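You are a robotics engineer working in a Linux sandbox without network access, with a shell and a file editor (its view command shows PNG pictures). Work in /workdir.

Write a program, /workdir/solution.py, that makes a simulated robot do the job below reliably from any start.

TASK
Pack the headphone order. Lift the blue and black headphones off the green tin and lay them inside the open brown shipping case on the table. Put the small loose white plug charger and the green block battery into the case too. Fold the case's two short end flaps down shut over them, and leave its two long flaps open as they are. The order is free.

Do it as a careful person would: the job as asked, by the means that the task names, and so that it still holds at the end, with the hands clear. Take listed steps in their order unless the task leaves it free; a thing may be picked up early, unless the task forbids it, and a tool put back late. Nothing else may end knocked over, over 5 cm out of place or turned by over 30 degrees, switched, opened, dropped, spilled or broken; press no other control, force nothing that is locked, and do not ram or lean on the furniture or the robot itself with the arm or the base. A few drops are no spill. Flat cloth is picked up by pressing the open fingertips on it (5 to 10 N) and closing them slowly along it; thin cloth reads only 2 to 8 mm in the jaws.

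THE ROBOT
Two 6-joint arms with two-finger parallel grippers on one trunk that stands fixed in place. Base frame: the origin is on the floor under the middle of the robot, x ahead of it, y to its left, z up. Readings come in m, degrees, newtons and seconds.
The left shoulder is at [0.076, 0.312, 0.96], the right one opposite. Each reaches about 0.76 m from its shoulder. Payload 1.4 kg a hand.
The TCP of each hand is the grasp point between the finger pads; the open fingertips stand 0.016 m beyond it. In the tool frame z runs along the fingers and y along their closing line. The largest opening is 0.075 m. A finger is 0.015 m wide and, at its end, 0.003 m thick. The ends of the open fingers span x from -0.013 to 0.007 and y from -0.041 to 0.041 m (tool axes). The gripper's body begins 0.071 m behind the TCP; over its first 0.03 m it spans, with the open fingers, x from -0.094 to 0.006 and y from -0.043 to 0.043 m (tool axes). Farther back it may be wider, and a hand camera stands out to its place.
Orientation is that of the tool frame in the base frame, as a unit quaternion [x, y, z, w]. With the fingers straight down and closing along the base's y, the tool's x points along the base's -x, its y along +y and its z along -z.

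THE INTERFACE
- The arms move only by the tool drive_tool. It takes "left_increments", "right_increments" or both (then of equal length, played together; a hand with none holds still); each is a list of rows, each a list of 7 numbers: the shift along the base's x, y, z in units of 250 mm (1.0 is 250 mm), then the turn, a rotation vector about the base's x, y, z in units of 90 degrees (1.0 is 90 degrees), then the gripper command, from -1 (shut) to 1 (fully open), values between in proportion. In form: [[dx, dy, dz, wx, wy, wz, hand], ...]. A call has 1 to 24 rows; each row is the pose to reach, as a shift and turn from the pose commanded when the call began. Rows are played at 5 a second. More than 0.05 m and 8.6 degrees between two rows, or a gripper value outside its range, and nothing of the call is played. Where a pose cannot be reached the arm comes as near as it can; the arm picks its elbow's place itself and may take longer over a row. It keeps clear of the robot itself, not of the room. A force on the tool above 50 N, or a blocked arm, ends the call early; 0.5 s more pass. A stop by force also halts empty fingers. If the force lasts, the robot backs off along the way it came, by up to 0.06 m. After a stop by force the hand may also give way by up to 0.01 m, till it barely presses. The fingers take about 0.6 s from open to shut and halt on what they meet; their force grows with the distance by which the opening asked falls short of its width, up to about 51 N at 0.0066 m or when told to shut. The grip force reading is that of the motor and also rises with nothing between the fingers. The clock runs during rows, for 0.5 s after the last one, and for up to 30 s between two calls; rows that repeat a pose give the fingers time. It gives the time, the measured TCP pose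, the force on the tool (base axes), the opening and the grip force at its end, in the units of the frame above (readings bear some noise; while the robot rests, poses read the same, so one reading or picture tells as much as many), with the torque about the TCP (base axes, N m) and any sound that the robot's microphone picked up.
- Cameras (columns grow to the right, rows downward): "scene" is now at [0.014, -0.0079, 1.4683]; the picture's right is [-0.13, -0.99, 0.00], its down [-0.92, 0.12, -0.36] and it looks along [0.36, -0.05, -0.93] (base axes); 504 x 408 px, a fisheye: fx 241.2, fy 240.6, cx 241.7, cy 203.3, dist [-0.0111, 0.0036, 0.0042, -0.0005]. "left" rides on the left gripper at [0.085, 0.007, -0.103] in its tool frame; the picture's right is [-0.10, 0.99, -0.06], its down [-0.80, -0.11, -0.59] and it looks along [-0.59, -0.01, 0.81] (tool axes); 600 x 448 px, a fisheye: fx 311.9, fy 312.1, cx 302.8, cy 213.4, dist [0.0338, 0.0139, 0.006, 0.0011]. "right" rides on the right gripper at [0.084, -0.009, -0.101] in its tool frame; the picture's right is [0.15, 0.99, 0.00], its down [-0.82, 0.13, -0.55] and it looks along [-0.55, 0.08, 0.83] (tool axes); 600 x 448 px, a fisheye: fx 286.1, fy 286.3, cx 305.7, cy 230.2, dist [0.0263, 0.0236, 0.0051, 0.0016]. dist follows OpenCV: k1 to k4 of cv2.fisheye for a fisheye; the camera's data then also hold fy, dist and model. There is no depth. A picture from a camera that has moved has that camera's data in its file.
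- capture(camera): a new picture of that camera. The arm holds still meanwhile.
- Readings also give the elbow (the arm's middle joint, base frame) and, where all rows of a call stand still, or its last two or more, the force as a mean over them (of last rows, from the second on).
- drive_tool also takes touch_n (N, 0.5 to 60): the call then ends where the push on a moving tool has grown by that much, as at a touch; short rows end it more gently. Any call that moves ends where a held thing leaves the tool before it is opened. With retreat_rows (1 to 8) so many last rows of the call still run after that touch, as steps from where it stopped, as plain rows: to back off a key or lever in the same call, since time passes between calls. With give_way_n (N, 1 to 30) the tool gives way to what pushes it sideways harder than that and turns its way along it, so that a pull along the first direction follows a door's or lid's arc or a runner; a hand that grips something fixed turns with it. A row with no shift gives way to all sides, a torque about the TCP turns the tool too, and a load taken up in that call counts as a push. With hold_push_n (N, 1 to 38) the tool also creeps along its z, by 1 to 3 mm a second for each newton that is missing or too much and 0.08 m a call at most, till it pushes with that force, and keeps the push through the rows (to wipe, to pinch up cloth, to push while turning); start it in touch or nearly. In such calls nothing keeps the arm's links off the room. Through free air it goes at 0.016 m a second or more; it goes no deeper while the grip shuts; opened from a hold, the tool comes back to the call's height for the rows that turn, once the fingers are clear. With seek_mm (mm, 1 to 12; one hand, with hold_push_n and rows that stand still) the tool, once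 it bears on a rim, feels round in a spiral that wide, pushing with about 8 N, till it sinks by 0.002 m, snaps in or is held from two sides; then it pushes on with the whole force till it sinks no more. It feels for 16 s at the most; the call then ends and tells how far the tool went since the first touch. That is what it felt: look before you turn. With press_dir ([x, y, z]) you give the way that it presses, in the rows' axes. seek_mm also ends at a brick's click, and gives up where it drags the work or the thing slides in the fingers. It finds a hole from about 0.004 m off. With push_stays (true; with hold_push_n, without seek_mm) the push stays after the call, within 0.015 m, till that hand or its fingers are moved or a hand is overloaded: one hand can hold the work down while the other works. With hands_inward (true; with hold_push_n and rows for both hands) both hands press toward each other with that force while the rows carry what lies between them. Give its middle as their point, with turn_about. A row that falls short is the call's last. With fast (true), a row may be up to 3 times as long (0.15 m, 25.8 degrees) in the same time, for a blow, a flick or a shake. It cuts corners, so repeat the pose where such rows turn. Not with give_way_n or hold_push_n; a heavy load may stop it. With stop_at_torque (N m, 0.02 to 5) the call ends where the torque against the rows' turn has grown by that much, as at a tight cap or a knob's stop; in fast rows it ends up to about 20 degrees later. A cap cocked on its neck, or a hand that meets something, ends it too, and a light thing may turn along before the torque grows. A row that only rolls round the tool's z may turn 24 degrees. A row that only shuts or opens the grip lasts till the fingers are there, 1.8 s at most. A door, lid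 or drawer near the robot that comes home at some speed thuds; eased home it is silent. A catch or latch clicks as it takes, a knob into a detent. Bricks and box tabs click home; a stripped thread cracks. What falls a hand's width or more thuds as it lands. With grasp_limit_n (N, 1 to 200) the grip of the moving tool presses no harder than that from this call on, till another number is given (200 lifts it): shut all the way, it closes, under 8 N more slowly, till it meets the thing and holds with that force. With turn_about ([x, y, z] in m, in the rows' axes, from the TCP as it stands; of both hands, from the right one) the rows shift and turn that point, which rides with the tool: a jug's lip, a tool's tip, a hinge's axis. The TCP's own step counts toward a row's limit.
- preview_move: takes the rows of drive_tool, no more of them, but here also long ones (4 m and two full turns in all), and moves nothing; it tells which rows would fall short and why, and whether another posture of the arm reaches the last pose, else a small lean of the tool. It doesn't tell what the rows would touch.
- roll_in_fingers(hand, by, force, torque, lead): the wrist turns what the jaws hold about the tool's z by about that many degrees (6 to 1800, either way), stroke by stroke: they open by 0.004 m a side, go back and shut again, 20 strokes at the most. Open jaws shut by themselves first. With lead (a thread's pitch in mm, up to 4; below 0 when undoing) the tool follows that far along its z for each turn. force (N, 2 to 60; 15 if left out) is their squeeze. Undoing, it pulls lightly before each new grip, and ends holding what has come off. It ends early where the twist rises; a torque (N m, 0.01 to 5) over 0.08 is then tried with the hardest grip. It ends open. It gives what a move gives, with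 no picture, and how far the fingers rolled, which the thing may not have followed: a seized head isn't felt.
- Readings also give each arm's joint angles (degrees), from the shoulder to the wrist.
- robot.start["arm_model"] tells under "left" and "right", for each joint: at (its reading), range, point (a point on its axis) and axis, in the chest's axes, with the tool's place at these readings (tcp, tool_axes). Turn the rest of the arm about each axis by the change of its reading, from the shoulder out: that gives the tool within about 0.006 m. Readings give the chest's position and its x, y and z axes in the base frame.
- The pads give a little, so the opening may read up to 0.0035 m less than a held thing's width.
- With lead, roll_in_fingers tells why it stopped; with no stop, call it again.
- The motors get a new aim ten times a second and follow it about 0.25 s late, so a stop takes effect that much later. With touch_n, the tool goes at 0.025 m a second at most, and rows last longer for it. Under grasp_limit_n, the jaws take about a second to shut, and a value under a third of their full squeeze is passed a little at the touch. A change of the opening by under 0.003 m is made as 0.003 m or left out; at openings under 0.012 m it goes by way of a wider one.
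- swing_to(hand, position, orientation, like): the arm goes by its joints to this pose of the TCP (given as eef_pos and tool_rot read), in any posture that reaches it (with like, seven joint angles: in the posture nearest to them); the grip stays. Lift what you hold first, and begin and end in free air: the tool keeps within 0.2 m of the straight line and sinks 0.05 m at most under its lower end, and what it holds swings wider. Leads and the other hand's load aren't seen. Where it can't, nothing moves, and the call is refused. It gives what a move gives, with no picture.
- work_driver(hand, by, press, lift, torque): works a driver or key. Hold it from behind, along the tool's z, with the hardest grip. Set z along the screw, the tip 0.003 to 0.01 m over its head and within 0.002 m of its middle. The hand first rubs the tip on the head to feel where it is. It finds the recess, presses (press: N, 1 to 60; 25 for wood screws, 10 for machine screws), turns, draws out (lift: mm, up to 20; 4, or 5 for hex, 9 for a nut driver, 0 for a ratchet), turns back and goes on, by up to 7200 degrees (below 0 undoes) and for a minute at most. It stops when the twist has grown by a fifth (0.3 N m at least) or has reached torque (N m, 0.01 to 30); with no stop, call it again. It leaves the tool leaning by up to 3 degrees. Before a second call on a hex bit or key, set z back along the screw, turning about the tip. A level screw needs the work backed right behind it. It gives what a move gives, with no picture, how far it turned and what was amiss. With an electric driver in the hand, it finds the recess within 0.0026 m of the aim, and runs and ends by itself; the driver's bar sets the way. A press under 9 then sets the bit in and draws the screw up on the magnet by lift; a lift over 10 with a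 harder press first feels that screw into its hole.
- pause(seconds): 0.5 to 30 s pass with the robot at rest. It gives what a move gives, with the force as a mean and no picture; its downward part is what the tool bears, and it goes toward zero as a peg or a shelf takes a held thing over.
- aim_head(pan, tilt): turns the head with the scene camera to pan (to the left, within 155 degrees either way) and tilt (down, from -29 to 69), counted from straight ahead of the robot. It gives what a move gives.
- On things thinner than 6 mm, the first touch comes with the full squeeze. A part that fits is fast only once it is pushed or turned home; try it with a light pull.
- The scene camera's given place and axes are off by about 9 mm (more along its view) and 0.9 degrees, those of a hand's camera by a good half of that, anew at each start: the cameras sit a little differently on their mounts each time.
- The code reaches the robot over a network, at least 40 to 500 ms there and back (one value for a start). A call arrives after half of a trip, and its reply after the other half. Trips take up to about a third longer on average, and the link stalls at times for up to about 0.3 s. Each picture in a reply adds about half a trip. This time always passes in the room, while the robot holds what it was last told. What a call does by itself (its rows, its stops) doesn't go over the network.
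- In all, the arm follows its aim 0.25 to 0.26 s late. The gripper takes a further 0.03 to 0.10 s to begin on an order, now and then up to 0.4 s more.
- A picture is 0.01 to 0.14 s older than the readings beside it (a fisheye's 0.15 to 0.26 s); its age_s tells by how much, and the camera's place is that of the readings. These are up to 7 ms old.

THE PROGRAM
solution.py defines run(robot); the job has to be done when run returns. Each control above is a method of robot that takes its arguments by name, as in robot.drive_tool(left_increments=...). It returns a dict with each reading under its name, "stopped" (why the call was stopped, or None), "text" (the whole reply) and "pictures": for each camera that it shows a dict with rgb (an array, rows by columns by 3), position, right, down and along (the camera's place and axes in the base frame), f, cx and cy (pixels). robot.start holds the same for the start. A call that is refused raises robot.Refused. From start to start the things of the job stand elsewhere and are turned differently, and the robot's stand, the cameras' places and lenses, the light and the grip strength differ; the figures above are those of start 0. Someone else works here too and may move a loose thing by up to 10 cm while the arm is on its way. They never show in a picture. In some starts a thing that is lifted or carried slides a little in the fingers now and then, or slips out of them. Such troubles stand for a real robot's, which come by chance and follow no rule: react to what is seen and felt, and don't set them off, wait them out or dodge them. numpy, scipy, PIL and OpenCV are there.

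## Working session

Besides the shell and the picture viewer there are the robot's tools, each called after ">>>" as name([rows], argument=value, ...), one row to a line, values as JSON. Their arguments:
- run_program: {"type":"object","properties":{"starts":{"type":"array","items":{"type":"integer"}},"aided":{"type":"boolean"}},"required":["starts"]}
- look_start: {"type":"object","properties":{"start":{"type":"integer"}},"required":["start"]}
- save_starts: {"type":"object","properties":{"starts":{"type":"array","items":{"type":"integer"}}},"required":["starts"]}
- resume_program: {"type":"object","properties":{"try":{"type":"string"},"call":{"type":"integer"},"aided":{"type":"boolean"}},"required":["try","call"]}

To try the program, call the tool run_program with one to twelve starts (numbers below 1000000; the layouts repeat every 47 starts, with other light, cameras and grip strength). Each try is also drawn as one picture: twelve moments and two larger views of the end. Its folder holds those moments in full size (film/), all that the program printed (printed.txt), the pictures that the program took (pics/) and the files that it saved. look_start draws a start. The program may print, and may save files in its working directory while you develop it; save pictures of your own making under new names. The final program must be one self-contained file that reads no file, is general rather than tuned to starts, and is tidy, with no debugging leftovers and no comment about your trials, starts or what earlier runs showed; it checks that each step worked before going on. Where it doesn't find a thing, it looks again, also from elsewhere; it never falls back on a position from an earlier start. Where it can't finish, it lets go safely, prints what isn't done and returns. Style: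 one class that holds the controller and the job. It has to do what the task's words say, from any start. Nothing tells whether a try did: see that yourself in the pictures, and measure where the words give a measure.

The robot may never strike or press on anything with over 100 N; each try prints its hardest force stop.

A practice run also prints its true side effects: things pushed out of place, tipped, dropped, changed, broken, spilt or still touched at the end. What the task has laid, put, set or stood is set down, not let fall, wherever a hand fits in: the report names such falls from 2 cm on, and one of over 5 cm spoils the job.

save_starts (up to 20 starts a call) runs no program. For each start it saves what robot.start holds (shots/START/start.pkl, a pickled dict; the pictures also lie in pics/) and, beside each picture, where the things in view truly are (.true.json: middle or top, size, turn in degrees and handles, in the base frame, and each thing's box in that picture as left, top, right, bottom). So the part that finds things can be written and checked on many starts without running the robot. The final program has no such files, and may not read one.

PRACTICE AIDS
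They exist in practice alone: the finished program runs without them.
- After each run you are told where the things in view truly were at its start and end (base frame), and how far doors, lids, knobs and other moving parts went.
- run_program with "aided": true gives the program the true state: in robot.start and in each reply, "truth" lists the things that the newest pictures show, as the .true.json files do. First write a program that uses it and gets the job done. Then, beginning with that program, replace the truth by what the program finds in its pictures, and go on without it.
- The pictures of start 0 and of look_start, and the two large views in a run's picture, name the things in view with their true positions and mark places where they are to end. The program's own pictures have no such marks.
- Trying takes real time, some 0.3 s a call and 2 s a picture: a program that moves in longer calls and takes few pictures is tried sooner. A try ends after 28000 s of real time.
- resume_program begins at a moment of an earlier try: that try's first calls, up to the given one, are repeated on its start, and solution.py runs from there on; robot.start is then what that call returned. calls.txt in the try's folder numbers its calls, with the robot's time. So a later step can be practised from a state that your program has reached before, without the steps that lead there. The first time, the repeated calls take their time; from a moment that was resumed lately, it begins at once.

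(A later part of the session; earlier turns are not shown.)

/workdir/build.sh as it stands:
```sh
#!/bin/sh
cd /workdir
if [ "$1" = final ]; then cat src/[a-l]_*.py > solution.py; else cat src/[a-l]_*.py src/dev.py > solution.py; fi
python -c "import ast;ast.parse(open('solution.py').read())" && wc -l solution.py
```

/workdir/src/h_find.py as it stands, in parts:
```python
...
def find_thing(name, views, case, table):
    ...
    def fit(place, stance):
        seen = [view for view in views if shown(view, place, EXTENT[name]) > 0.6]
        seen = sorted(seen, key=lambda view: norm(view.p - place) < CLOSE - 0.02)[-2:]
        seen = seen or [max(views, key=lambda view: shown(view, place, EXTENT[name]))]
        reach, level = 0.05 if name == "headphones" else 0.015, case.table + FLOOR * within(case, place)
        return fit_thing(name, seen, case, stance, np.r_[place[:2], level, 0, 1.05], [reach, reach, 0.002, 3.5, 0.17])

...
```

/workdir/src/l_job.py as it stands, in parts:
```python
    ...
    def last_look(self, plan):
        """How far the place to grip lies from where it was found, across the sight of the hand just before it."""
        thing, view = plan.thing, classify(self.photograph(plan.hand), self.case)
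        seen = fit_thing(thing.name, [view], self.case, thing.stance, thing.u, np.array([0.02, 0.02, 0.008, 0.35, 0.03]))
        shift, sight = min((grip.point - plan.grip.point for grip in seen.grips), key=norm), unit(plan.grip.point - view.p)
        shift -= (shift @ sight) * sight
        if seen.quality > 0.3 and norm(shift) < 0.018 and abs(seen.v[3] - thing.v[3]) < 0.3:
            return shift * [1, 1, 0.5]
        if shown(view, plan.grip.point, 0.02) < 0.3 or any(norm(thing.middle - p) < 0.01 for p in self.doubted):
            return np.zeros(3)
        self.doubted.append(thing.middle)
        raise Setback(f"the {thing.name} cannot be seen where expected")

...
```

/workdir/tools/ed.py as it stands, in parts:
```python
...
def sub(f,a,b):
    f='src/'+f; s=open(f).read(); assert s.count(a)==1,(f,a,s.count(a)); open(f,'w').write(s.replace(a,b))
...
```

```bash
cd /workdir && cat src/e_plan.py src/f_flap.py src/g_table.py src/dev.py; cat tools/sm.sh tools/lg.sh
```

```text
# ---------------------------------------------------------------- planning grips and places
FLOOR = 0.005
RELEASE = 0.016
HOPELESS = 100.0


def tool_down(across, tilt):
    """Axes of a tool that closes along a heading and points down, but for a tilt about that line."""
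    y, level = heading(across + 0 * tilt), heading(across + np.pi / 2 + 0 * tilt)
    z = np.sin(tilt)[..., None] * level - np.cos(tilt)[..., None] * UP
    return np.stack([np.cross(y, z), y, z], -1)


def tool_toward(base, points, u):
    """Tool axes from a pitch, yaw and roll in the upright plane through the arm's base and each point."""
    bearing = np.arctan2(points[..., 1] - base[1], points[..., 0] - base[0]) + 0 * u[..., 0]
    return forward(base, np.concatenate([bearing[..., None], 0 * u[..., :2], u], -1))[1]


def crowding(gap, wanted):
    """A cost that is 0 from the wanted gap on, 1 at a little under half of it and 10 at no gap."""
    short = np.maximum(1 - gap / wanted, 0)
    return 10 * np.minimum(short ** 4, short)


def pose_arm(base, p, R, opening):
    """Joints for tool poses and their cost in reach; for those nearly in reach also the arm's balls."""
    q, room = inverse(base, p, R)
    cost = np.where(room < 0, 8 - 40 * room, 0.4 * np.exp(-np.abs(room) / 0.08))
    near = room > -0.4
    cost[~near] += HOPELESS
    middles, radii = arm_balls(base, q[near], opening)
    middles += (p[near] - forward(base, q[near])[0])[:, None]
    return q, cost, near, middles, radii


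def posture_cost(base, p, R, opening, boxes, grounds):
    """Joints for tool poses, and a cost for reach, for crowding the boxes and for touching the grounds."""
    q, cost, near, middles, radii = pose_arm(base, p, R, opening)
    over = box_distance(middles, grounds) - radii
    cost[near] += (crowding((box_distance(middles, boxes) - radii).min(-1), 0.028)
                   + crowding(over[:, :FINGERS].min(-1) + 0.003, 0.012) + crowding(over[:, FINGERS:].min(-1), 0.02))
    return q, cost


def varied_best(u, cost, low, high, count):
    """Indices of the best samples, no two of them alike."""
    order = np.argsort(cost)
    cells = np.floor((u[order] - low) / (high - low) * 9) @ 20.0 ** np.arange(u.shape[1])
    return order[np.sort(np.unique(cells, return_index=True)[1])[:count]]


def evolve(cost_of, u, low, high, rounds=8, count=600):
    """The best of a set of samples after some rounds of varying the better ones."""
    rng, cost = np.random.default_rng(1), cost_of(u)
    for k in range(rounds):
        if k > 1 and cost.min() > HOPELESS:
            break
        keep = varied_best(u, cost, low, high, 6 * (rounds - k))
        noise = rng.normal(0, 0.15 * 0.75 ** k, (count, len(low))) * (rng.random((count, len(low))) < 0.5)
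        varied = np.clip(u[rng.choice(keep, count)] + noise * (high - low), low, high)
        u, cost = np.vstack([u[keep], varied]), np.r_[cost[keep], cost_of(varied)]
    return u[cost.argmin()], cost.min()


def plan_transfer(base, thing, grip, across, case, boxes, grounds, kept_free, hold=None):
    """The best pose to take a thing by a grip together with the best pose to lay it in the case.

    A sample holds the tool's tilt, lean and swivel at the thing, its slide and rise on the thing,
    the thing's place in the case, its turn and lean there, and how far it is to pivot between the pads.
    Of a thing that is already in the hand, the first five are given as hold.
    """
    wide, narrow = min(grip.width + 0.044, FULL_OPENING), grip.width + RELEASE
    along = heading(across + np.pi / 2)
    stiff = {"charger": 1.0, "battery": 2.0, "headphones": 6.0}[thing.name]
    high = np.r_[1.3, 0.45, 0.6, grip.slide, grip.rise, case.size[:2] / 2 - 0.8 * thing.radius, 4.0, 0.8, 0.7]
    high[[1, 2, 8]] /= stiff ** 0.4
    high[2] /= 1 + grip.cost / 3

    def taking(u):
        u = u[:, :5] if hold is None else np.tile(hold, (len(u), 1))
        true = tool_down(across, u[:, 0])
        p = grip.point + u[:, 3:4] * along + u[:, 4:5] * UP
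        R = turn(u[:, 2:3] * UP) @ turn(u[:, 1:2] * along) @ true
        q, cost = posture_cost(base, p, R, wide, boxes, grounds + thing.boxes)
        return q, p, true, (hold is None) * (cost + grip.cost + (u / high[:5]) ** 2 @ [0.3, 1.2, 1.2, 0.4, 0.4])

    def laying(u, p, true):
        Q, pivot = turn(u[:, 7:8] * UP) @ turn(u[:, 8:9] * along), turn(u[:, 9:] * heading(across))
        load = (thing.balls[:, :3] - p[:, None]) @ np.swapaxes(Q, 1, 2)
        middle, unpivoted = (np.einsum("nij,nj->ni", axes, thing.middle - p) for axes in (Q, Q @ pivot))
        tcp = case.foot + u[:, 5:7] @ case.axes.T[:2] - middle
        tcp[:, 2] = case.table + FLOOR - (load[..., 2] - thing.balls[:, 3]).min(1)
        q, cost = posture_cost(base, tcp, Q @ pivot @ true, narrow, boxes, [table_box(case.table + FLOOR - 0.002)])
        near = cost < HOPELESS
        gap = (box_distance(tcp[near, None] + load[near], boxes + kept_free) - thing.balls[:, 3]).min(1)
        cost[near] += crowding(gap, 0.028)
        fall = tcp[:, 2] + np.maximum(middle, unpivoted)[:, 2] - case.table - FLOOR - (thing.middle[2] - thing.v[2])
        cost += (fall / 0.01) ** 2 + 0.4 * stiff * np.tanh(u[:, 8] / 0.4) ** 2 + 1.5 * stiff ** 0.5 * u[:, 9] ** 2
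        return q, tcp + middle, cost

    def total(u):
        _, p, true, cost = taking(u)
        return cost + laying(u, p, true)[2]

    rng = np.random.default_rng(0)
    u = rng.uniform(-1, 1, (5000, 10)) * high
    u[:, [1, 2, 8, 9]] *= rng.random((len(u), 1)) ** 0.5
    cost = taking(u[:1500])[3]
    if cost.min() > 40:
        return Rec(cost=np.inf, taken=np.inf)
    u[:, :5] = u[rng.choice(np.argsort(cost)[:max((cost < cost.min() + 3).sum(), 20)], len(u)), :5]
    best, cost = evolve(total, u, -high, high)
    take, p, true, taken = taking(best[None])
    lay, middle, _ = laying(best[None], p, true)
    laid = np.r_[middle[0, :2], case.table + FLOOR, thing.v[3] + best[7], thing.v[4:]]
    load = np.c_[(thing.balls[:, :3] - p[0]) @ true[0], thing.balls[:, 3]]
    return Rec(cost=cost, taken=taken[0], u=best, thing=thing, grip=grip, across=across, hold=best[:5] if hold is None else hold,
               take=take[0], lay=lay[0], wide=wide, load=load, laid=make_thing(thing.name, laid))


# ---------------------------------------------------------------- planning the folding of a flap
SHUT = -np.pi / 2


def pushing(base, flap, u, boxes):
    """Postures in which the shut fingers bear on a flap's outside, and their costs.

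    A sample holds the fingertip's place along and away from the hinge, the tool's pitch, yaw and roll.
    """
    outside = np.cross(flap.side, flap.up)
    tip = flap.hinge + u[:, :1] * flap.side + u[:, 1:2] * flap.up
    R = tool_toward(base, tip, u[:, 2:])
    finger = hand_balls(0.0)[:FINGERS]
    local = (tip[:, None] - flap.hinge + (finger[:, :3] - FINGERTIP) @ np.swapaxes(R, 1, 2)) @ flap_box(flap)[1]
    beside = np.hypot(np.maximum(np.abs(local[..., 0]) - flap.half, 0), np.maximum(local[..., 1] - flap.length, 0))
    thick = np.sqrt(np.maximum(finger[:, 3] ** 2 - beside ** 2, 0))
    lift = np.where(beside < finger[:, 3] + 0.003, thick + CARD - local[..., 2], 0).max(1)
    q, cost, near, middles, radii = pose_arm(base, tip + lift[:, None] * outside - R @ FINGERTIP, R, 0.0)
    inset = np.minimum(flap.half - np.abs(u[:, 0]), flap.length - np.hypot(u[:, 1], lift))
    cost += crowding(inset, 0.032) + crowding(u[:, 1] - 0.01, 0.07) + (lift / 0.04) ** 2
    rest = box_distance(middles[:, FINGERS:], [flap_box(flap)]) - radii[FINGERS:]
    cost[near] += crowding((box_distance(middles, boxes) - radii).min(1), 0.03) + crowding(rest.min(1), 0.03)
    return q, cost


def plan_stroke(base, case, index, boxes):
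    """Postures that push a flap from just outside of where it stands toward shut, as far as they can follow it.

    Their cost is the worst one till the flap stands upright or has got well on.
    """
    def cost_of(u, angle):
        return pushing(base, with_flap(case, index, angle).flaps[index], u, boxes)

    rng, flap = np.random.default_rng(0), case.flaps[index]
    angles = np.linspace(flap.angle + 0.15, SHUT - 0.1, int((flap.angle - SHUT) / 0.14) + 4)
    low, high = np.array([[-flap.half, 0.03, 1.5, -1.3, -2.0], [flap.half, flap.length, 3.7, 1.3, 2.0]])
    u = evolve(lambda x: cost_of(x, angles[0])[1], rng.uniform(low, high, (5000, 5)), low, high)[0][None]
    ways, costs, total = np.zeros((1, 0, 6)), np.zeros((1, 0)), np.zeros(1)
    for angle in angles:
        q, cost = cost_of(u, angle)
        keep = varied_best(u, total + cost, low, high, 40)
        parent = np.r_[keep, rng.choice(keep, 1000)]
        noise = rng.normal(0, 0.04, (len(parent), 5)) * (rng.random((len(parent), 5)) < 0.6)
        noise[:len(keep)] = 0
        ways, costs = np.concatenate([ways, q[:, None]], 1)[parent], np.c_[costs, cost][parent]
        u, total = u[parent] + noise * (high - low), (total + cost)[parent] + 2 * norm(noise)
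    count = np.argmax(np.r_[costs[0], np.inf] > np.clip(costs[0, :3].max() + 1, 3, 6))
    cost = costs[0, angles > min(flap.angle - 0.6, 0)].max() + 0.02 * min(costs[0].max(), 10)
    return Rec(way=ways[0, :count], angles=angles[:count], cost=cost + HOPELESS * (count < 3))


def towing(base, cases, index, u, boxes):
    """Postures that hold a short flap while the case goes through some places, and their worst cost.

    A sample holds the grip's place along and away from the hinge, the tool's turn in the flap's
    plane, which way round the hand is, and the flap's last angle.
    """
    postures, worst = [], 0
    for part, case in zip(np.linspace(0, 1, len(cases)), cases):
        flap = case.flaps[index]
        swing = turn(part * (u[:, 4:] - flap.angle) * flap.side)
        y = np.where(u[:, 3:4] < 0, -1, 1) * np.cross(flap.side, flap.up)
        z = np.sin(u[:, 2:3]) * flap.side - np.cos(u[:, 2:3]) * flap.up
        p = flap.hinge + (swing @ (u[:, :1] * flap.side + u[:, 1:2] * flap.up)[..., None])[..., 0]
        q, cost, near, middles, radii = pose_arm(base, p, swing @ np.stack([np.cross(y, z), y, z], -1), TOW_OPENING)
        rest = box_distance(flap.hinge + (middles[:, FINGERS:] - flap.hinge) @ swing[near], [flap_box(flap)])
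        cost[near] += crowding((box_distance(middles, boxes + case_boxes(case, index)) - radii).min(1), 0.03)
        cost[near] += crowding((rest - radii[FINGERS:]).min(1), 0.03)
        postures.append(q)
        worst = np.maximum(worst, cost)
    inset = np.minimum(flap.half - np.abs(u[:, 0]), flap.length - u[:, 1])
    effort = 0.3 * (u[:, 4] - flap.angle) ** 2 + 0.3 * (u[:, 0] / flap.half) ** 2
    return np.stack(postures, 1), worst + crowding(inset, 0.045) + effort


TOW_OPENING = 0.045


def case_track(case, goal, count):
    """The case at even steps on its way to a goal (x, y, table height, yaw)."""
    return [make_case(np.r_[v, case.v[4:]]) for v in np.linspace(case.v[:4], goal, count)]


def remoteness(move):
    """About how far a move (x, y, height, yaw) takes the case's walls."""
    return norm(move * np.array([1, 1, 0, 0.13]))


def plan_tow(base, case, index, goal, boxes):
    flap = case.flaps[index]
    low, high = np.array([[-flap.half, 0.03, -1.9, -1, -0.2], [flap.half, flap.length, 1.9, 1, 0.9]])
    u = np.random.default_rng(0).uniform(low, high, (3000, 5))
    best, cost = evolve(lambda x: towing(base, case_track(case, goal, 3), index, x, boxes)[1], u, low, high, 5)
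    return Rec(way=towing(base, case_track(case, goal, 12), index, best[None], boxes)[0][0], cost=cost, angle=best[4], u=best)


def tow_goals(case, home, table, boxes, count=18):
    """Well spread places that the case can be slid to, touching nothing and no farther back than at home."""
    def depth(goal):
        return (case_edges(case_track(case, goal, 2)[1], 2)[0].reshape(4, 7, 2, 3)[:, 4] @ table.axes[:, 0]).max()

    def gap(goal):
        return box_distance(np.vstack([case_edges(c)[0] for c in case_track(case, goal, 4)]), boxes).min()

    moves = np.random.default_rng(0).uniform([-0.16, -0.14, 0, -0.5], [0.0, 0.14, 0, 0.5], (600, 4))
    goals = home + np.c_[moves[:, :3] @ table.axes.T * np.linspace(0.3, 1, len(moves))[:, None], moves[:, 3]]
    deepest, least_gap = depth(home) + 0.012, min(gap(case.v[:4]) - 0.003, 0.025)
    goals = [goal for goal in goals[over_table(table, goals[:, :3]) > 0.085] if depth(goal) < deepest and gap(goal) > least_gap]
    chosen = [case.v[:4]]
    for _ in range(min(count, len(goals))):
        chosen.append(max(goals, key=lambda goal: remoteness(goal - chosen).min()))
    return chosen[1:]


# ---------------------------------------------------------------- ways out of tight places
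WITHDRAW_SHIFTS = np.array([[x, y, z] for x in (-12, -4, 0, 4, 12) for y in (-12, -4, 0, 4, 12) for z in (3, 12)]) / 1e3
WITHDRAW_TURNS = np.vstack([np.zeros(3), np.eye(3), -np.eye(3), CORNERS[::2] * [1, 1, 0]]) * 0.05


def withdraw(base, q, opening, boxes, load=None, height=0.0):
    """Postures from a tight place out into free air, with all of the hand and its load above a height."""
    shifts = np.repeat(WITHDRAW_SHIFTS, len(WITHDRAW_TURNS), 0)
    turns = np.tile(WITHDRAW_TURNS, (len(WITHDRAW_SHIFTS), 1))
    effort = 0.25 * norm(shifts[:, :2]) - 0.3 * shifts[:, 2] + 0.015 * norm(turns)
    way, start = [q], forward(base, q)[0]
    for _ in range(30):
        p, R, _ = forward(base, way[-1])
        q, room = inverse(base, p + shifts, turn(turns) @ R)
        usable = np.flatnonzero(room >= min(room.max(), 0))
        middles, radii = arm_balls(base, q[usable], opening, load)
        gap = box_distance(middles, boxes) - radii
        pressure = 0.008 * np.log(np.exp(-gap / 0.008).sum(1) + np.exp(-5))
        best = np.argmin(pressure + effort[usable])
        way.append(q[usable[best]])
        if gap[best].min() > 0.04 and (middles[best, :, 2] - radii).min() > height and norm(p - start) > 0.05:
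            break
    return np.array(way)


# ---------------------------------------------------------------- finding the table
def turned_grid(middle, yaw, ahead, left):
    """Level points at all pairs of offsets from a middle, ahead along a heading and to its left."""
    return middle + ahead[:, None, None] * heading(yaw) + left[None, :, None] * heading(yaw + np.pi / 2)


def find_table(views, case):
    """The bright table top under the case: its heading and its front right corner."""
    step = 0.005
    ahead, left = np.arange(-0.42, 0.85, step), np.arange(-0.65, 0.9, step)
    layers = [np.dstack([np.log(v.grey), past_boxes(v, case_boxes(case) + TRUNK[:1], 2)]) for v in views]

    def outline(yaw):
        grid, edges = turned_grid(case.foot, yaw, ahead, left), 0
        for view, layer in zip(views, layers):
            light, seen = cv2.split(sample(layer, project(view, grid)))
            light = cv2.blur(cv2.morphologyEx(light, cv2.MORPH_CLOSE, disc(4)), (3, 3))
            edges += np.tanh(np.array(np.gradient(light)) / 0.08) * cv2.erode(np.uint8(seen > 0.9), disc(2))
        front = edges[0, :, ::-1].cumsum(1)[:, ::-1]
        score = front + edges[1, ::-1].cumsum(0)[::-1] - front[ahead > 0.45].min(0)
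        score = score[ahead < -0.08][:, left < -0.1]
        row, col = np.unravel_index(score.argmax(), score.shape)
        return Rec(score=score[row, col] * step, yaw=yaw, axes=yaw_matrix(yaw), corner=grid[row, col])

    rough = max(map(outline, np.radians(np.arange(-58, 59, 2))), key=lambda table: table.score)
    return max(map(outline, rough.yaw + np.radians([-0.7, 0, 0.7])), key=lambda table: table.score)


def over_table(table, points):
    """How far points lie within the table's front and right edges."""
    return ((points - table.corner) @ table.axes)[..., :2].min(-1)


def keep_out(table):
    """Boxes round the rack beside the table and round the tall things at the table's back."""
    return [(table.corner + table.axes @ [0.92, -0.60, 0], table.axes, (0.5, 0.5, 1.5)),
            (table.corner + table.axes @ [1.16, 0.5, 0], table.axes, (0.5, 1.5, 0.5))]


import pickle, time, traceback
np.set_printoptions(precision=3,suppress=True,linewidth=200,legacy='1.25')
def true_case(T):
    c=T['empty shipping case']; L,W,H=c['size']; yaw=np.radians(c['yaw']); ang=np.radians([40,45,40,45.]); ys=[]
    for k,t in T.items():
        if 'flap' in k:
            o=np.cross(t['axis'],UP); a=np.arctan2(o[1],o[0]); i=int(round((a-yaw)/(np.pi/2))); ang[i%4]=np.radians(t['now']); ys.append(a-i*np.pi/2)
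    return make_case([*c['centre'][:2],c['foot_top_z'][0],np.mean(ys+[yaw]),L-0.004,W-0.004,H,0.49*W,*ang])
def true_things(T):
    o={}
    if 'headphones' in T:
        t=T['headphones']; s=t['size'][1]/0.168; o['headphones']=make_headphones([*t['centre'][:2],t['centre'][2]-0.0325*s,np.radians(t['yaw']+90),s])
    if 'plug charger' in T:
        t=T['plug charger']; L,W,H=t['size']; y=np.radians(t['yaw']); c=np.array(t['centre'])-heading(y)*0.15*L
        o['charger']=make_block('charger',[*c[:2],t['foot_top_z'][0],y,0.7*L,W,H])
    if 'block battery' in T:
        t=T['block battery']; o['battery']=make_block('battery',[*t['centre'][:2],t['foot_top_z'][0],np.radians(t['yaw']),*t['size']])
    return o
class Spy:
    """Wraps the robot: logs calls and keeps the truth."""
    def __init__(s,robot):
        s.r=robot; s.start=robot.start; s.Refused=robot.Refused; s.T={}; s.log=open('log.txt','w'); s.n=0; s.note(robot.start)
    def say(s,*a): print(*a,file=s.log,flush=True)
    def note(s,r):
        t=r.get('truth')
        if t:
            for x in (t['things'] if isinstance(t,dict) else t): s.T[x['name']]=x
    def __getattr__(s,name):
        def call(**kw):
            r=getattr(s.r,name)(**kw); s.n+=1; s.note(r)
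            if name=='drive_tool':
                h='left' if 'left_increments' in kw else 'right'
                extra=[l for l in r['text'].split('\n') if not l.startswith(('left_','right_','chest','head pan','t:')) and 'allow a turn' not in l]
                s.say('   #%d'%s.n,h,len(kw[h+'_increments']),'t',r['t'],r[h+'_eef_pos'],'F',r[h+'_contact_force'],'open',r[h+'_opening'],r[h+'_grasp_force'],r['stopped'] or '',extra or '')
            elif name=='capture': s.say('   #%d'%s.n,'capture',kw['camera'])
            return r
        return call
def brief(x):
    if isinstance(x,Rec): return '{'+' '.join(f'{k}={brief(getattr(x,k))}' for k in ('name','hand','index','cost','taken','u','v','quality','stance','close','camera') if hasattr(x,k))+'}'
    if isinstance(x,np.ndarray): return str(x) if x.size<=40 and x.ndim==1 else f'<{x.shape}>'
    if isinstance(x,float): return '%.3f'%x
    if isinstance(x,(list,tuple)): return '('+', '.join(brief(y) for y in x)+')' if len(x)<5 else f'<{len(x)}>'
    return str(x)
def traced(cls,skip=('read_pose','opening','base','posture','read_joints','viewpoint','look_from','play','obstacles','airspace','mount_of','surroundings','follow','use','park','load','room','past_fingers','transfer','holds','check_hold','is_packed','way_out','back_off','move_case','attempt','refit_case')):
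    def wrap(name,f):
        def g(self,*a,**k):
            say=self.robot.say; t0=time.process_time(); say('>',name,*map(brief,a))
            try: r=f(self,*a,**k)
            except Setback as e: say('!',name,e); raise
            if name=='photograph':
                self.robot.views.append({k:v for k,v in vars(r).items() if k in('lens','rgb','p','R','camera','read','q')}|{'free':r.free.astype(np.uint8),'cast':np.log((r.rgb[0,0]+4.0)/r.colour[0,0]),'case':self.case and self.case.v,'n':self.robot.n,'T':dict(self.robot.T),'cal':dict(self.calibration)})
            elif r is not None: say('<',name,brief(r),'%.1fs'%(time.process_time()-t0))
            return r
        return g
    for name,f in list(vars(cls).items()):
        if callable(f) and not name.startswith('_') and name not in skip: setattr(cls,name,wrap(name,f))
def case_error(case,tc):
    d=case.v-tc.v; fl=round(d[3]/np.pi)%2; d[3]=(d[3]+np.pi/2)%np.pi-np.pi/2; d[8:]=np.roll(case.v[8:],2*fl)-tc.v[8:]
    return (d[:3]*1000).round(),np.degrees(d[3]).round(1),(d[4:8]*1000).round(),np.degrees(d[8:]).round()

def run(robot):
    global find_thing, fit_thing
    r=Spy(robot); r.views=[]; traced(Packer); s=Packer(r); ft=find_thing; fi=fit_thing
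    def find_thing(*a):
        t=ft(*a); r.say('  found',brief(t)); return t
    def fit_thing(*a):
        t=fi(*a)
        if a[5][3]<1: r.say('  last look',brief(t))
        return t
    J=[]; pl=s.play; sg=s.set_grip; fo=s.follow; goal={}
    def play(hand,joints,**k):
        a=(s.aim[hand],s.read_joints(hand))
        try: pl(hand,joints,**k)
        finally: J.append((r.n,hand,*a,np.array(joints),s.read_joints(hand),s.state[hand+'_contact_force'],s.held and s.held.thing.name))
    def follow(hand,way,speed):
        goal[hand]=way[-1]; fo(hand,way,speed)
        r.say('      off',(np.subtract(*forward(TURRET[hand],[s.posture(hand),way[-1]])[0])*1000).round())
    s.play,s.follow=play,follow
    try: s.run()
    except Exception: print(traceback.format_exc())
    import resource; r.say('cpu',time.process_time(),'MB',resource.getrusage(resource.RUSAGE_SELF).ru_maxrss/1024)
    pickle.dump(J,open('joints.pkl','wb')); pickle.dump(r.views,open('views.pkl','wb'))
#!/bin/sh
# summary log
grep -n -E "found \{name|last look|^! (last_look|play|check_hold|locate|plan_packing|travel|tow|stroke|confirm|check_case)|^< best_transfer|^> (pack|take|tow|stroke|look_closely)|capture (left|right)" /workdir/runs/$1/log.txt | sed -E 's/ v=\[[^]]*\]//; s/name=//; s/quality/q/; s/ +/ /g' | cut -c1-${2:-150}
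#!/bin/sh
# compact log
grep -v -E '^> (photograph|settle|look_at|travel|best_push|best_tow|best_transfer|room_for|locate|confirm|approach|last_look)|^< (plan_pack|look_at|approach|room_for|locate)' /workdir/runs/$1/log.txt | cut -c1-${2:-210}
```

```bash
cd /workdir && cat tools/ed.py && python - <<'E'
exec(open('/workdir/tools/ed.py').read())
sub('src/l_job.py','seen.quality > 0.3 and','seen.quality > 0.45 and')
sub('src/h_find.py','0.05 if name == "headphones" else 0.015','0.05 if name == "headphones" else 0.019')
E
./build.sh; cat tools/t_err.py
```

```text
import os; os.chdir('/workdir')
def sub(f,a,b):
    f='src/'+f; s=open(f).read(); assert s.count(a)==1,(f,a,s.count(a)); open(f,'w').write(s.replace(a,b))
def between(f,a,b,new):
    f='src/'+f; s=open(f).read(); i=s.index(a); k=s.index(b,i) if b else len(s); open(f,'w').write(s[:i]+new+s[k:])
1951 solution.py
from lib import *
def case_error(case,tc):
    d=case.v-tc.v; fl=round(d[3]/np.pi)%2; d[3]=(d[3]+np.pi/2)%np.pi-np.pi/2; d[8:]=np.roll(case.v[8:],2*fl)-tc.v[8:]
    return (d[:3]*1000).round().astype(int),np.degrees(d[3]).round(1),(d[4:8]*1000).round().astype(int),np.degrees(d[8:]).round().astype(int)
if __name__=='__main__':
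  for run in sys.argv[1:]:
    try: D=pickle.load(open(f'/workdir/runs/{run}/views.pkl','rb'))
    except Exception: print(run,'none'); continue
    k=[i for i,d in enumerate(D) if d['camera']!='scene'][5]+1
    T=D[-1]['T']; tc=true_case(T)
    print(run,*case_error(make_case(D[k]['case']),true_case(D[k]['T'])),'inside',[n[0] for n,t in true_things(T).items() if within(tc,t.middle)])Traceback (most recent call last):
  File "<stdin>", line 2, in <module>
  File "<string>", line 3, in sub
FileNotFoundError: [Errno 2] No such file or directory: 'src/src/l_job.py'
```

```bash
cd /workdir && cat src/a_kin.py src/b_geom.py
```

```text
import cv2
import numpy as np
from types import SimpleNamespace as Rec
from scipy import ndimage, optimize
from scipy.sparse import csgraph
from scipy.spatial.transform import Rotation

UP = np.array([0.0, 0.0, 1.0])
HANDS = ("left", "right")

# ---------------------------------------------------------------- arm kinematics
# Joints: turret, shoulder, elbow, wrist pitch, wrist yaw, roll (radians).
TURRET = {"left": np.array([0.06, 0.3, 0.96]), "right": np.array([0.06, -0.3, 0.96])}
SHOULDER, UPPER_ARM, WRIST_LINK = 0.02, 0.264, 0.074
FOREARM, FOREARM_BEND = np.hypot(0.245, 0.06), np.arctan2(0.06, 0.245)
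WRIST_TO_TCP = np.array([0.044, 0.0, 0.1663])
JOINT_LOW = np.radians([-140, -83, 29, -83, -83, -113])
JOINT_HIGH = np.radians([140, 113, 166, 83, 83, 113])
JOINT_RESERVE = np.radians(3)
FULL_OPENING = 0.075


def unit(v):
    v = np.asarray(v, float)
    return v / np.maximum(np.linalg.norm(v, axis=-1, keepdims=True), 1e-12)


def norm(v):
    return np.linalg.norm(v, axis=-1)


def turn(rotvec):
    return Rotation.from_rotvec(rotvec).as_matrix()


def rotvec(matrix):
    return Rotation.from_matrix(matrix).as_rotvec()


def heading(angle):
    angle = np.asarray(angle, float)
    return np.stack([np.cos(angle), np.sin(angle), 0 * angle], -1)


def yaw_matrix(angle):
    c, s = np.cos(angle), np.sin(angle)
    return np.array([[c, -s, 0], [s, c, 0], [0, 0, 1.0]])


def forward(base, q):
    """TCP place, tool axes and (shoulder, elbow, wrist pitch, wrist centre, wrist yaw axis)."""
    q = np.asarray(q, float)
    out, side = heading(q[..., 0]), heading(q[..., 0] + np.pi / 2)

    def along(angle):
        return np.sin(angle)[..., None] * out + np.cos(angle)[..., None] * UP

    shoulder = base + SHOULDER * out
    elbow = shoulder + UPPER_ARM * along(q[..., 1])
    wrist = elbow + FOREARM * along(q[..., 1] + q[..., 2] - FOREARM_BEND)
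    pitch = q[..., 1] + q[..., 2] + q[..., 3]
    centre = wrist + WRIST_LINK * along(pitch)
    axis = along(pitch + np.pi / 2)
    z = np.cos(q[..., 4:5]) * along(pitch) + np.sin(q[..., 4:5]) * side
    x = np.cos(q[..., 5:6]) * axis + np.sin(q[..., 5:6]) * np.cross(z, axis)
    R = np.stack([x, np.cross(z, x), z], -1)
    return centre + R @ WRIST_TO_TCP, R, (shoulder, elbow, wrist, centre, axis)


def inverse(base, p, R):
    """Joints for TCP poses, and the room left to the nearest joint end (below 0: out of reach)."""
    w = p - R @ WRIST_TO_TCP - base
    q0 = np.arctan2(w[..., 1], w[..., 0])
    out, side = heading(q0), heading(q0 + np.pi / 2)
    x, z = R[..., 0], R[..., 2]
    q4 = np.arcsin(np.clip((z * side).sum(-1), -1, 1))
    pitch = (np.arctan2((z * out).sum(-1), z[..., 2]) + 0.5) % (2 * np.pi) - 0.5
    r = np.hypot(w[..., 0], w[..., 1]) - SHOULDER - WRIST_LINK * np.sin(pitch)
    h = w[..., 2] - WRIST_LINK * np.cos(pitch)
    cosine = (r * r + h * h - UPPER_ARM ** 2 - FOREARM ** 2) / (2 * UPPER_ARM * FOREARM)
    bend = np.arccos(np.clip(cosine, -1, 1))
    q1 = np.arctan2(r, h) - np.arctan2(FOREARM * np.sin(bend), UPPER_ARM + FOREARM * np.cos(bend))
    q2 = bend + FOREARM_BEND
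    axis = np.cos(pitch)[..., None] * out - np.sin(pitch)[..., None] * UP
    q5 = np.arctan2((x * np.cross(z, axis)).sum(-1), (x * axis).sum(-1))
    q = np.stack([q0, q1, q2, pitch - q1 - q2, q4, q5], -1)
    room = np.minimum(q - JOINT_LOW, JOINT_HIGH - q).min(-1) - np.maximum(cosine - 1, 0)
    return q, room


def reach_toward(base, p, R):
    """Joints for a row of TCP places, with the tool turned as little as their reach asks for."""
    turns = np.stack(np.meshgrid(*[np.linspace(-0.24, 0.24, 9)] * 3), -1).reshape(-1, 3)
    q, room = inverse(base, p[:, None], turn(turns) @ R[:, None])
    return q[np.arange(len(p)), np.argmin(norm(turns) - 20 * np.minimum(room, 0), 1)].clip(JOINT_LOW, JOINT_HIGH)


# ---------------------------------------------------------------- shapes and clearances
# The arm is a set of balls (x, y, z, radius); obstacles are boxes (middle, axes, half sizes).
FINGER_BALLS = np.array([
    [-0.002, 0.001, 0.011, 0.005], [-0.004, 0.001, 0.000, 0.008], [-0.001, 0.003, -0.016, 0.008],
    [-0.018, 0.002, -0.017, 0.008], [-0.004, 0.007, -0.034, 0.011], [-0.022, 0.008, -0.034, 0.011],
    [-0.040, 0.005, -0.039, 0.011], [-0.008, 0.017, -0.060, 0.016], [-0.030, 0.018, -0.060, 0.016],
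    [-0.057, 0.010, -0.060, 0.015], [-0.081, 0.005, -0.062, 0.013]])
BODY_BALLS = np.array(
    [[x, y, -0.080, 0.016] for x in (-0.080, -0.056, -0.032, -0.008) for y in (-0.028, 0.028)]
    + [[-0.044, 0, z, 0.032] for z in (-0.100, -0.135, -0.170)]
    + [[x, 0, -0.120, 0.012] for x in (0.0, 0.02, 0.04, 0.06)] + [[0.086, 0, -0.111, 0.026]])
FINGERS = 2 * len(FINGER_BALLS)
FINGERTIP = np.array([-0.002, 0.0, 0.016])
CARD = 0.002


def hand_balls(opening):
    finger = FINGER_BALLS + [0, opening / 2, 0, 0]
    return np.vstack([finger, finger * [1, -1, 1, 1], BODY_BALLS])


def arm_balls(base, q, opening, load=None):
    """Middles and radii of the balls of the fingers, hand, arm and load, in this order."""
    p, R, (shoulder, elbow, wrist, centre, axis) = forward(base, q)
    links = [(centre - 0.068 * axis, 0.040), ((centre + wrist) / 2, 0.036), (wrist, 0.042)]
    links += [(wrist + t * (elbow - wrist), 0.042) for t in (0.2, 0.4, 0.6, 0.8, 1.0)]
    links.append((elbow + 0.25 * (shoulder - elbow), 0.040))
    balls = hand_balls(opening)
    middles = [p[..., None, :] + balls[:, :3] @ np.swapaxes(R, -1, -2), np.stack([c for c, _ in links], -2)]
    radii = [balls[:, 3], [r for _, r in links]]
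    if load is not None:
        middles.append(p[..., None, :] + load[:, :3] @ np.swapaxes(R, -1, -2))
        radii.append(load[:, 3])
    return np.concatenate(middles, -2), np.concatenate(radii)


def box_distance(points, boxes):
    """Signed distance from points to the nearest of the boxes."""
    flat = np.ascontiguousarray(points.reshape(-1, 3).T, np.float32)
    best = np.full(flat.shape[1], 9.0, np.float32)
    for middle, axes, half in boxes:
        d = np.abs(axes.T.astype(np.float32) @ flat - (middle @ axes).astype(np.float32)[:, None])
        d -= np.asarray(half, np.float32)[:, None]
        inside = np.minimum(d.max(0), 0)
        np.maximum(d, 0, out=d)
        np.minimum(best, np.sqrt(np.einsum("ij,ij->j", d, d)) + inside, out=best)
    return best.reshape(points.shape[:-1])


def clearance(base, q, opening, boxes, load=None):
    middles, radii = arm_balls(base, q, opening, load)
    return (box_distance(middles, boxes) - radii).min(-1)


def hidden(eye, points, boxes, slack=0.0):
    """Whether a box lies between the eye and each point, more than slack before the point."""
    ray = points - eye
    end = 1 - slack / norm(ray)
    blocked = np.zeros(ray.shape[:-1], bool)
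    for middle, axes, half in boxes:
        origin, direction = (eye - middle) @ axes, ray @ axes + 1e-12
        mid, span = -origin / direction, np.asarray(half) / np.abs(direction)
        near, far = (mid - span).max(-1), (mid + span).min(-1)
        blocked |= (near < far) & (far > 0) & (near < end)
    return blocked


def make_case(v):
    """The case from (x, y, table height, yaw, length, width, height, flap length, four flap angles).

    Flaps 0 and 2 are the short ones. A flap's angle is 0 upright and -90 degrees when shut.
    """
    v = np.array(v, float)
    case = Rec(v=v, foot=v[:3], table=v[2], yaw=v[3], size=v[4:7], rim=v[2] + v[6],
               axes=yaw_matrix(v[3]), flaps=[])
    for i in range(4):
        out, side = heading(v[3] + i * np.pi / 2), heading(v[3] + (i + 1) * np.pi / 2)
        wall, corner = v[:3] + out * v[4 + i % 2] / 2, v[5 - i % 2] / 2
        case.flaps.append(Rec(
            out=out, side=side, wall=wall, corner=corner, length=v[7], angle=v[8 + i],
            half=0.985 * corner - (0 if i % 2 else 2 * CARD),
            hinge=wall + UP * v[6] + CARD * (2 * UP if i % 2 else 0.3 * out),
            up=np.sin(v[8 + i]) * out + np.cos(v[8 + i]) * UP))
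    return case


def flap_box(flap):
    axes = np.column_stack([flap.side, flap.up, np.cross(flap.side, flap.up)])
    return flap.hinge + flap.up * flap.length / 2, axes, (flap.half, flap.length / 2, CARD)


def wall_boxes(case):
    height = case.size[2] / 2
    return [(f.wall + UP * height, np.column_stack([f.out, f.side, UP]), (CARD, f.corner, height))
            for f in case.flaps]


def case_boxes(case, without=None):
    return wall_boxes(case) + [flap_box(f) for i, f in enumerate(case.flaps) if i != without]


def table_box(height):
    return np.array([0.0, 0.0, height - 0.5]), np.eye(3), (3.0, 3.0, 0.5)


TRUNK = [(np.array([0.02, 0.0, 0.86]), np.eye(3), (0.14, 0.42, 0.045)),
         (np.array([-0.05, 0.0, 1.3]), np.eye(3), (0.13, 0.08, 0.4))]
TRUNK += [(TURRET[hand] - 0.02 * UP, np.eye(3), (0.06, 0.05, 0.06)) for hand in HANDS]


# ---------------------------------------------------------------- paths in joint space
JOINT_LEVER = np.array([0.5, 0.5, 0.4, 0.25, 0.2, 0.13])


def joint_steps(a, b, step):
    count = int(norm((b - a) * JOINT_LEVER) / step) + 2
    return a + np.linspace(0, 1, count)[:, None] * (b - a)


def plan_path(base, start, goal, opening, boxes, load=None, margin=0.035):
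    """Corners of a clear path between two postures (a lazily checked road map), or None."""
    ends = np.array([start, goal])
    at_ends = clearance(base, ends, opening, boxes, load)

    def clear(q):
        away = norm((q[:, None] - ends) * JOINT_LEVER)
        wanted = np.minimum((at_ends - 0.004 + 0.12 * away).min(1), margin)
        return clearance(base, q, opening, boxes, load) > wanted

    if clear(joint_steps(start, goal, 0.01)).all():
        return ends
    rng = np.random.default_rng(0)
    for count, spread in ((120, 0.07), (300, 0.14)):
        t = np.clip(rng.uniform(-0.3, 1.3, (count, 1)), 0, 1)
        nodes = start + t * (goal - start) + rng.normal(0, spread, (count, 6)) / np.maximum(JOINT_LEVER, 0.3)
        nodes[:, 1] -= rng.uniform(0, 6 * spread, count)
        nodes = np.clip(nodes, JOINT_LOW + 0.05, JOINT_HIGH - 0.05)
        nodes = np.vstack([ends, nodes[clear(nodes)]])
        length = norm((nodes[:, None] - nodes) * JOINT_LEVER) ** 1.3 + 0.02
        checked = set()
        for _ in range(500):
            total, before = csgraph.dijkstra(length, indices=0, return_predecessors=True)
            if not np.isfinite(total[1]):
                break
            way = [1]
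            while way[-1] != 0:
                way.append(before[way[-1]])
            for a, b in zip(way, way[1:]):
                if (a, b) not in checked and not clear(joint_steps(nodes[a], nodes[b], 0.01)).all():
                    length[a, b] = length[b, a] = 0
                    break
                checked.add((a, b))
            else:
                return nodes[way[::-1]]
    return None


# ---------------------------------------------------------------- cameras
def to_pixels(lens, c):
    """Fisheye pixels of points given in a camera's own axes."""
    r = np.maximum(np.hypot(c[..., 0], c[..., 1]), 1e-9)
    t = np.minimum(np.arctan2(r, c[..., 2]), 1.6)
    s, k = t * t, lens.dist
    scale = t * (1 + s * (k[0] + s * (k[1] + s * (k[2] + s * k[3])))) / r
    return c[..., :2] * scale[..., None] * lens.f + lens.centre


def project(view, points):
    return to_pixels(view.lens, (points - view.p) @ view.R)


def rays(view, pixels):
    m = (np.asarray(pixels, float) - view.lens.centre) / view.lens.f
    d = np.maximum(norm(m), 1e-9)
    t, k = d, view.lens.dist
    for _ in range(8):
        s = t * t
        t = d / (1 + s * (k[0] + s * (k[1] + s * (k[2] + s * k[3]))))
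    return np.concatenate([m * (np.sin(t) / d)[..., None], np.cos(t)[..., None]], -1) @ view.R.T


def on_level(view, pixels, height):
    ray = rays(view, pixels)
    return view.p + ray * ((height - view.p[2]) / np.minimum(ray[..., 2], -1e-3))[..., None]


def read_picture(picture):
    lens = Rec(f=np.array([picture["f"], picture.get("fy", picture["f"])]),
               centre=np.array([picture["cx"], picture["cy"]]), dist=np.array(picture["dist"]),
               size=np.array(picture["rgb"].shape[1::-1]))
    R = Rotation.from_matrix(np.column_stack([picture["right"], picture["down"], picture["along"]]))
    return Rec(lens=lens, rgb=np.asarray(picture["rgb"]), p=np.array(picture["position"], float), R=R.as_matrix())
```

```bash
cd /workdir && python - <<'E'
exec(open('/workdir/tools/ed.py').read())
sub('l_job.py','seen.quality > 0.3 and','seen.quality > 0.45 and')
sub('h_find.py','0.05 if name == "headphones" else 0.015','0.05 if name == "headphones" else 0.019')
E
./build.sh
```

```text
1951 solution.py
```

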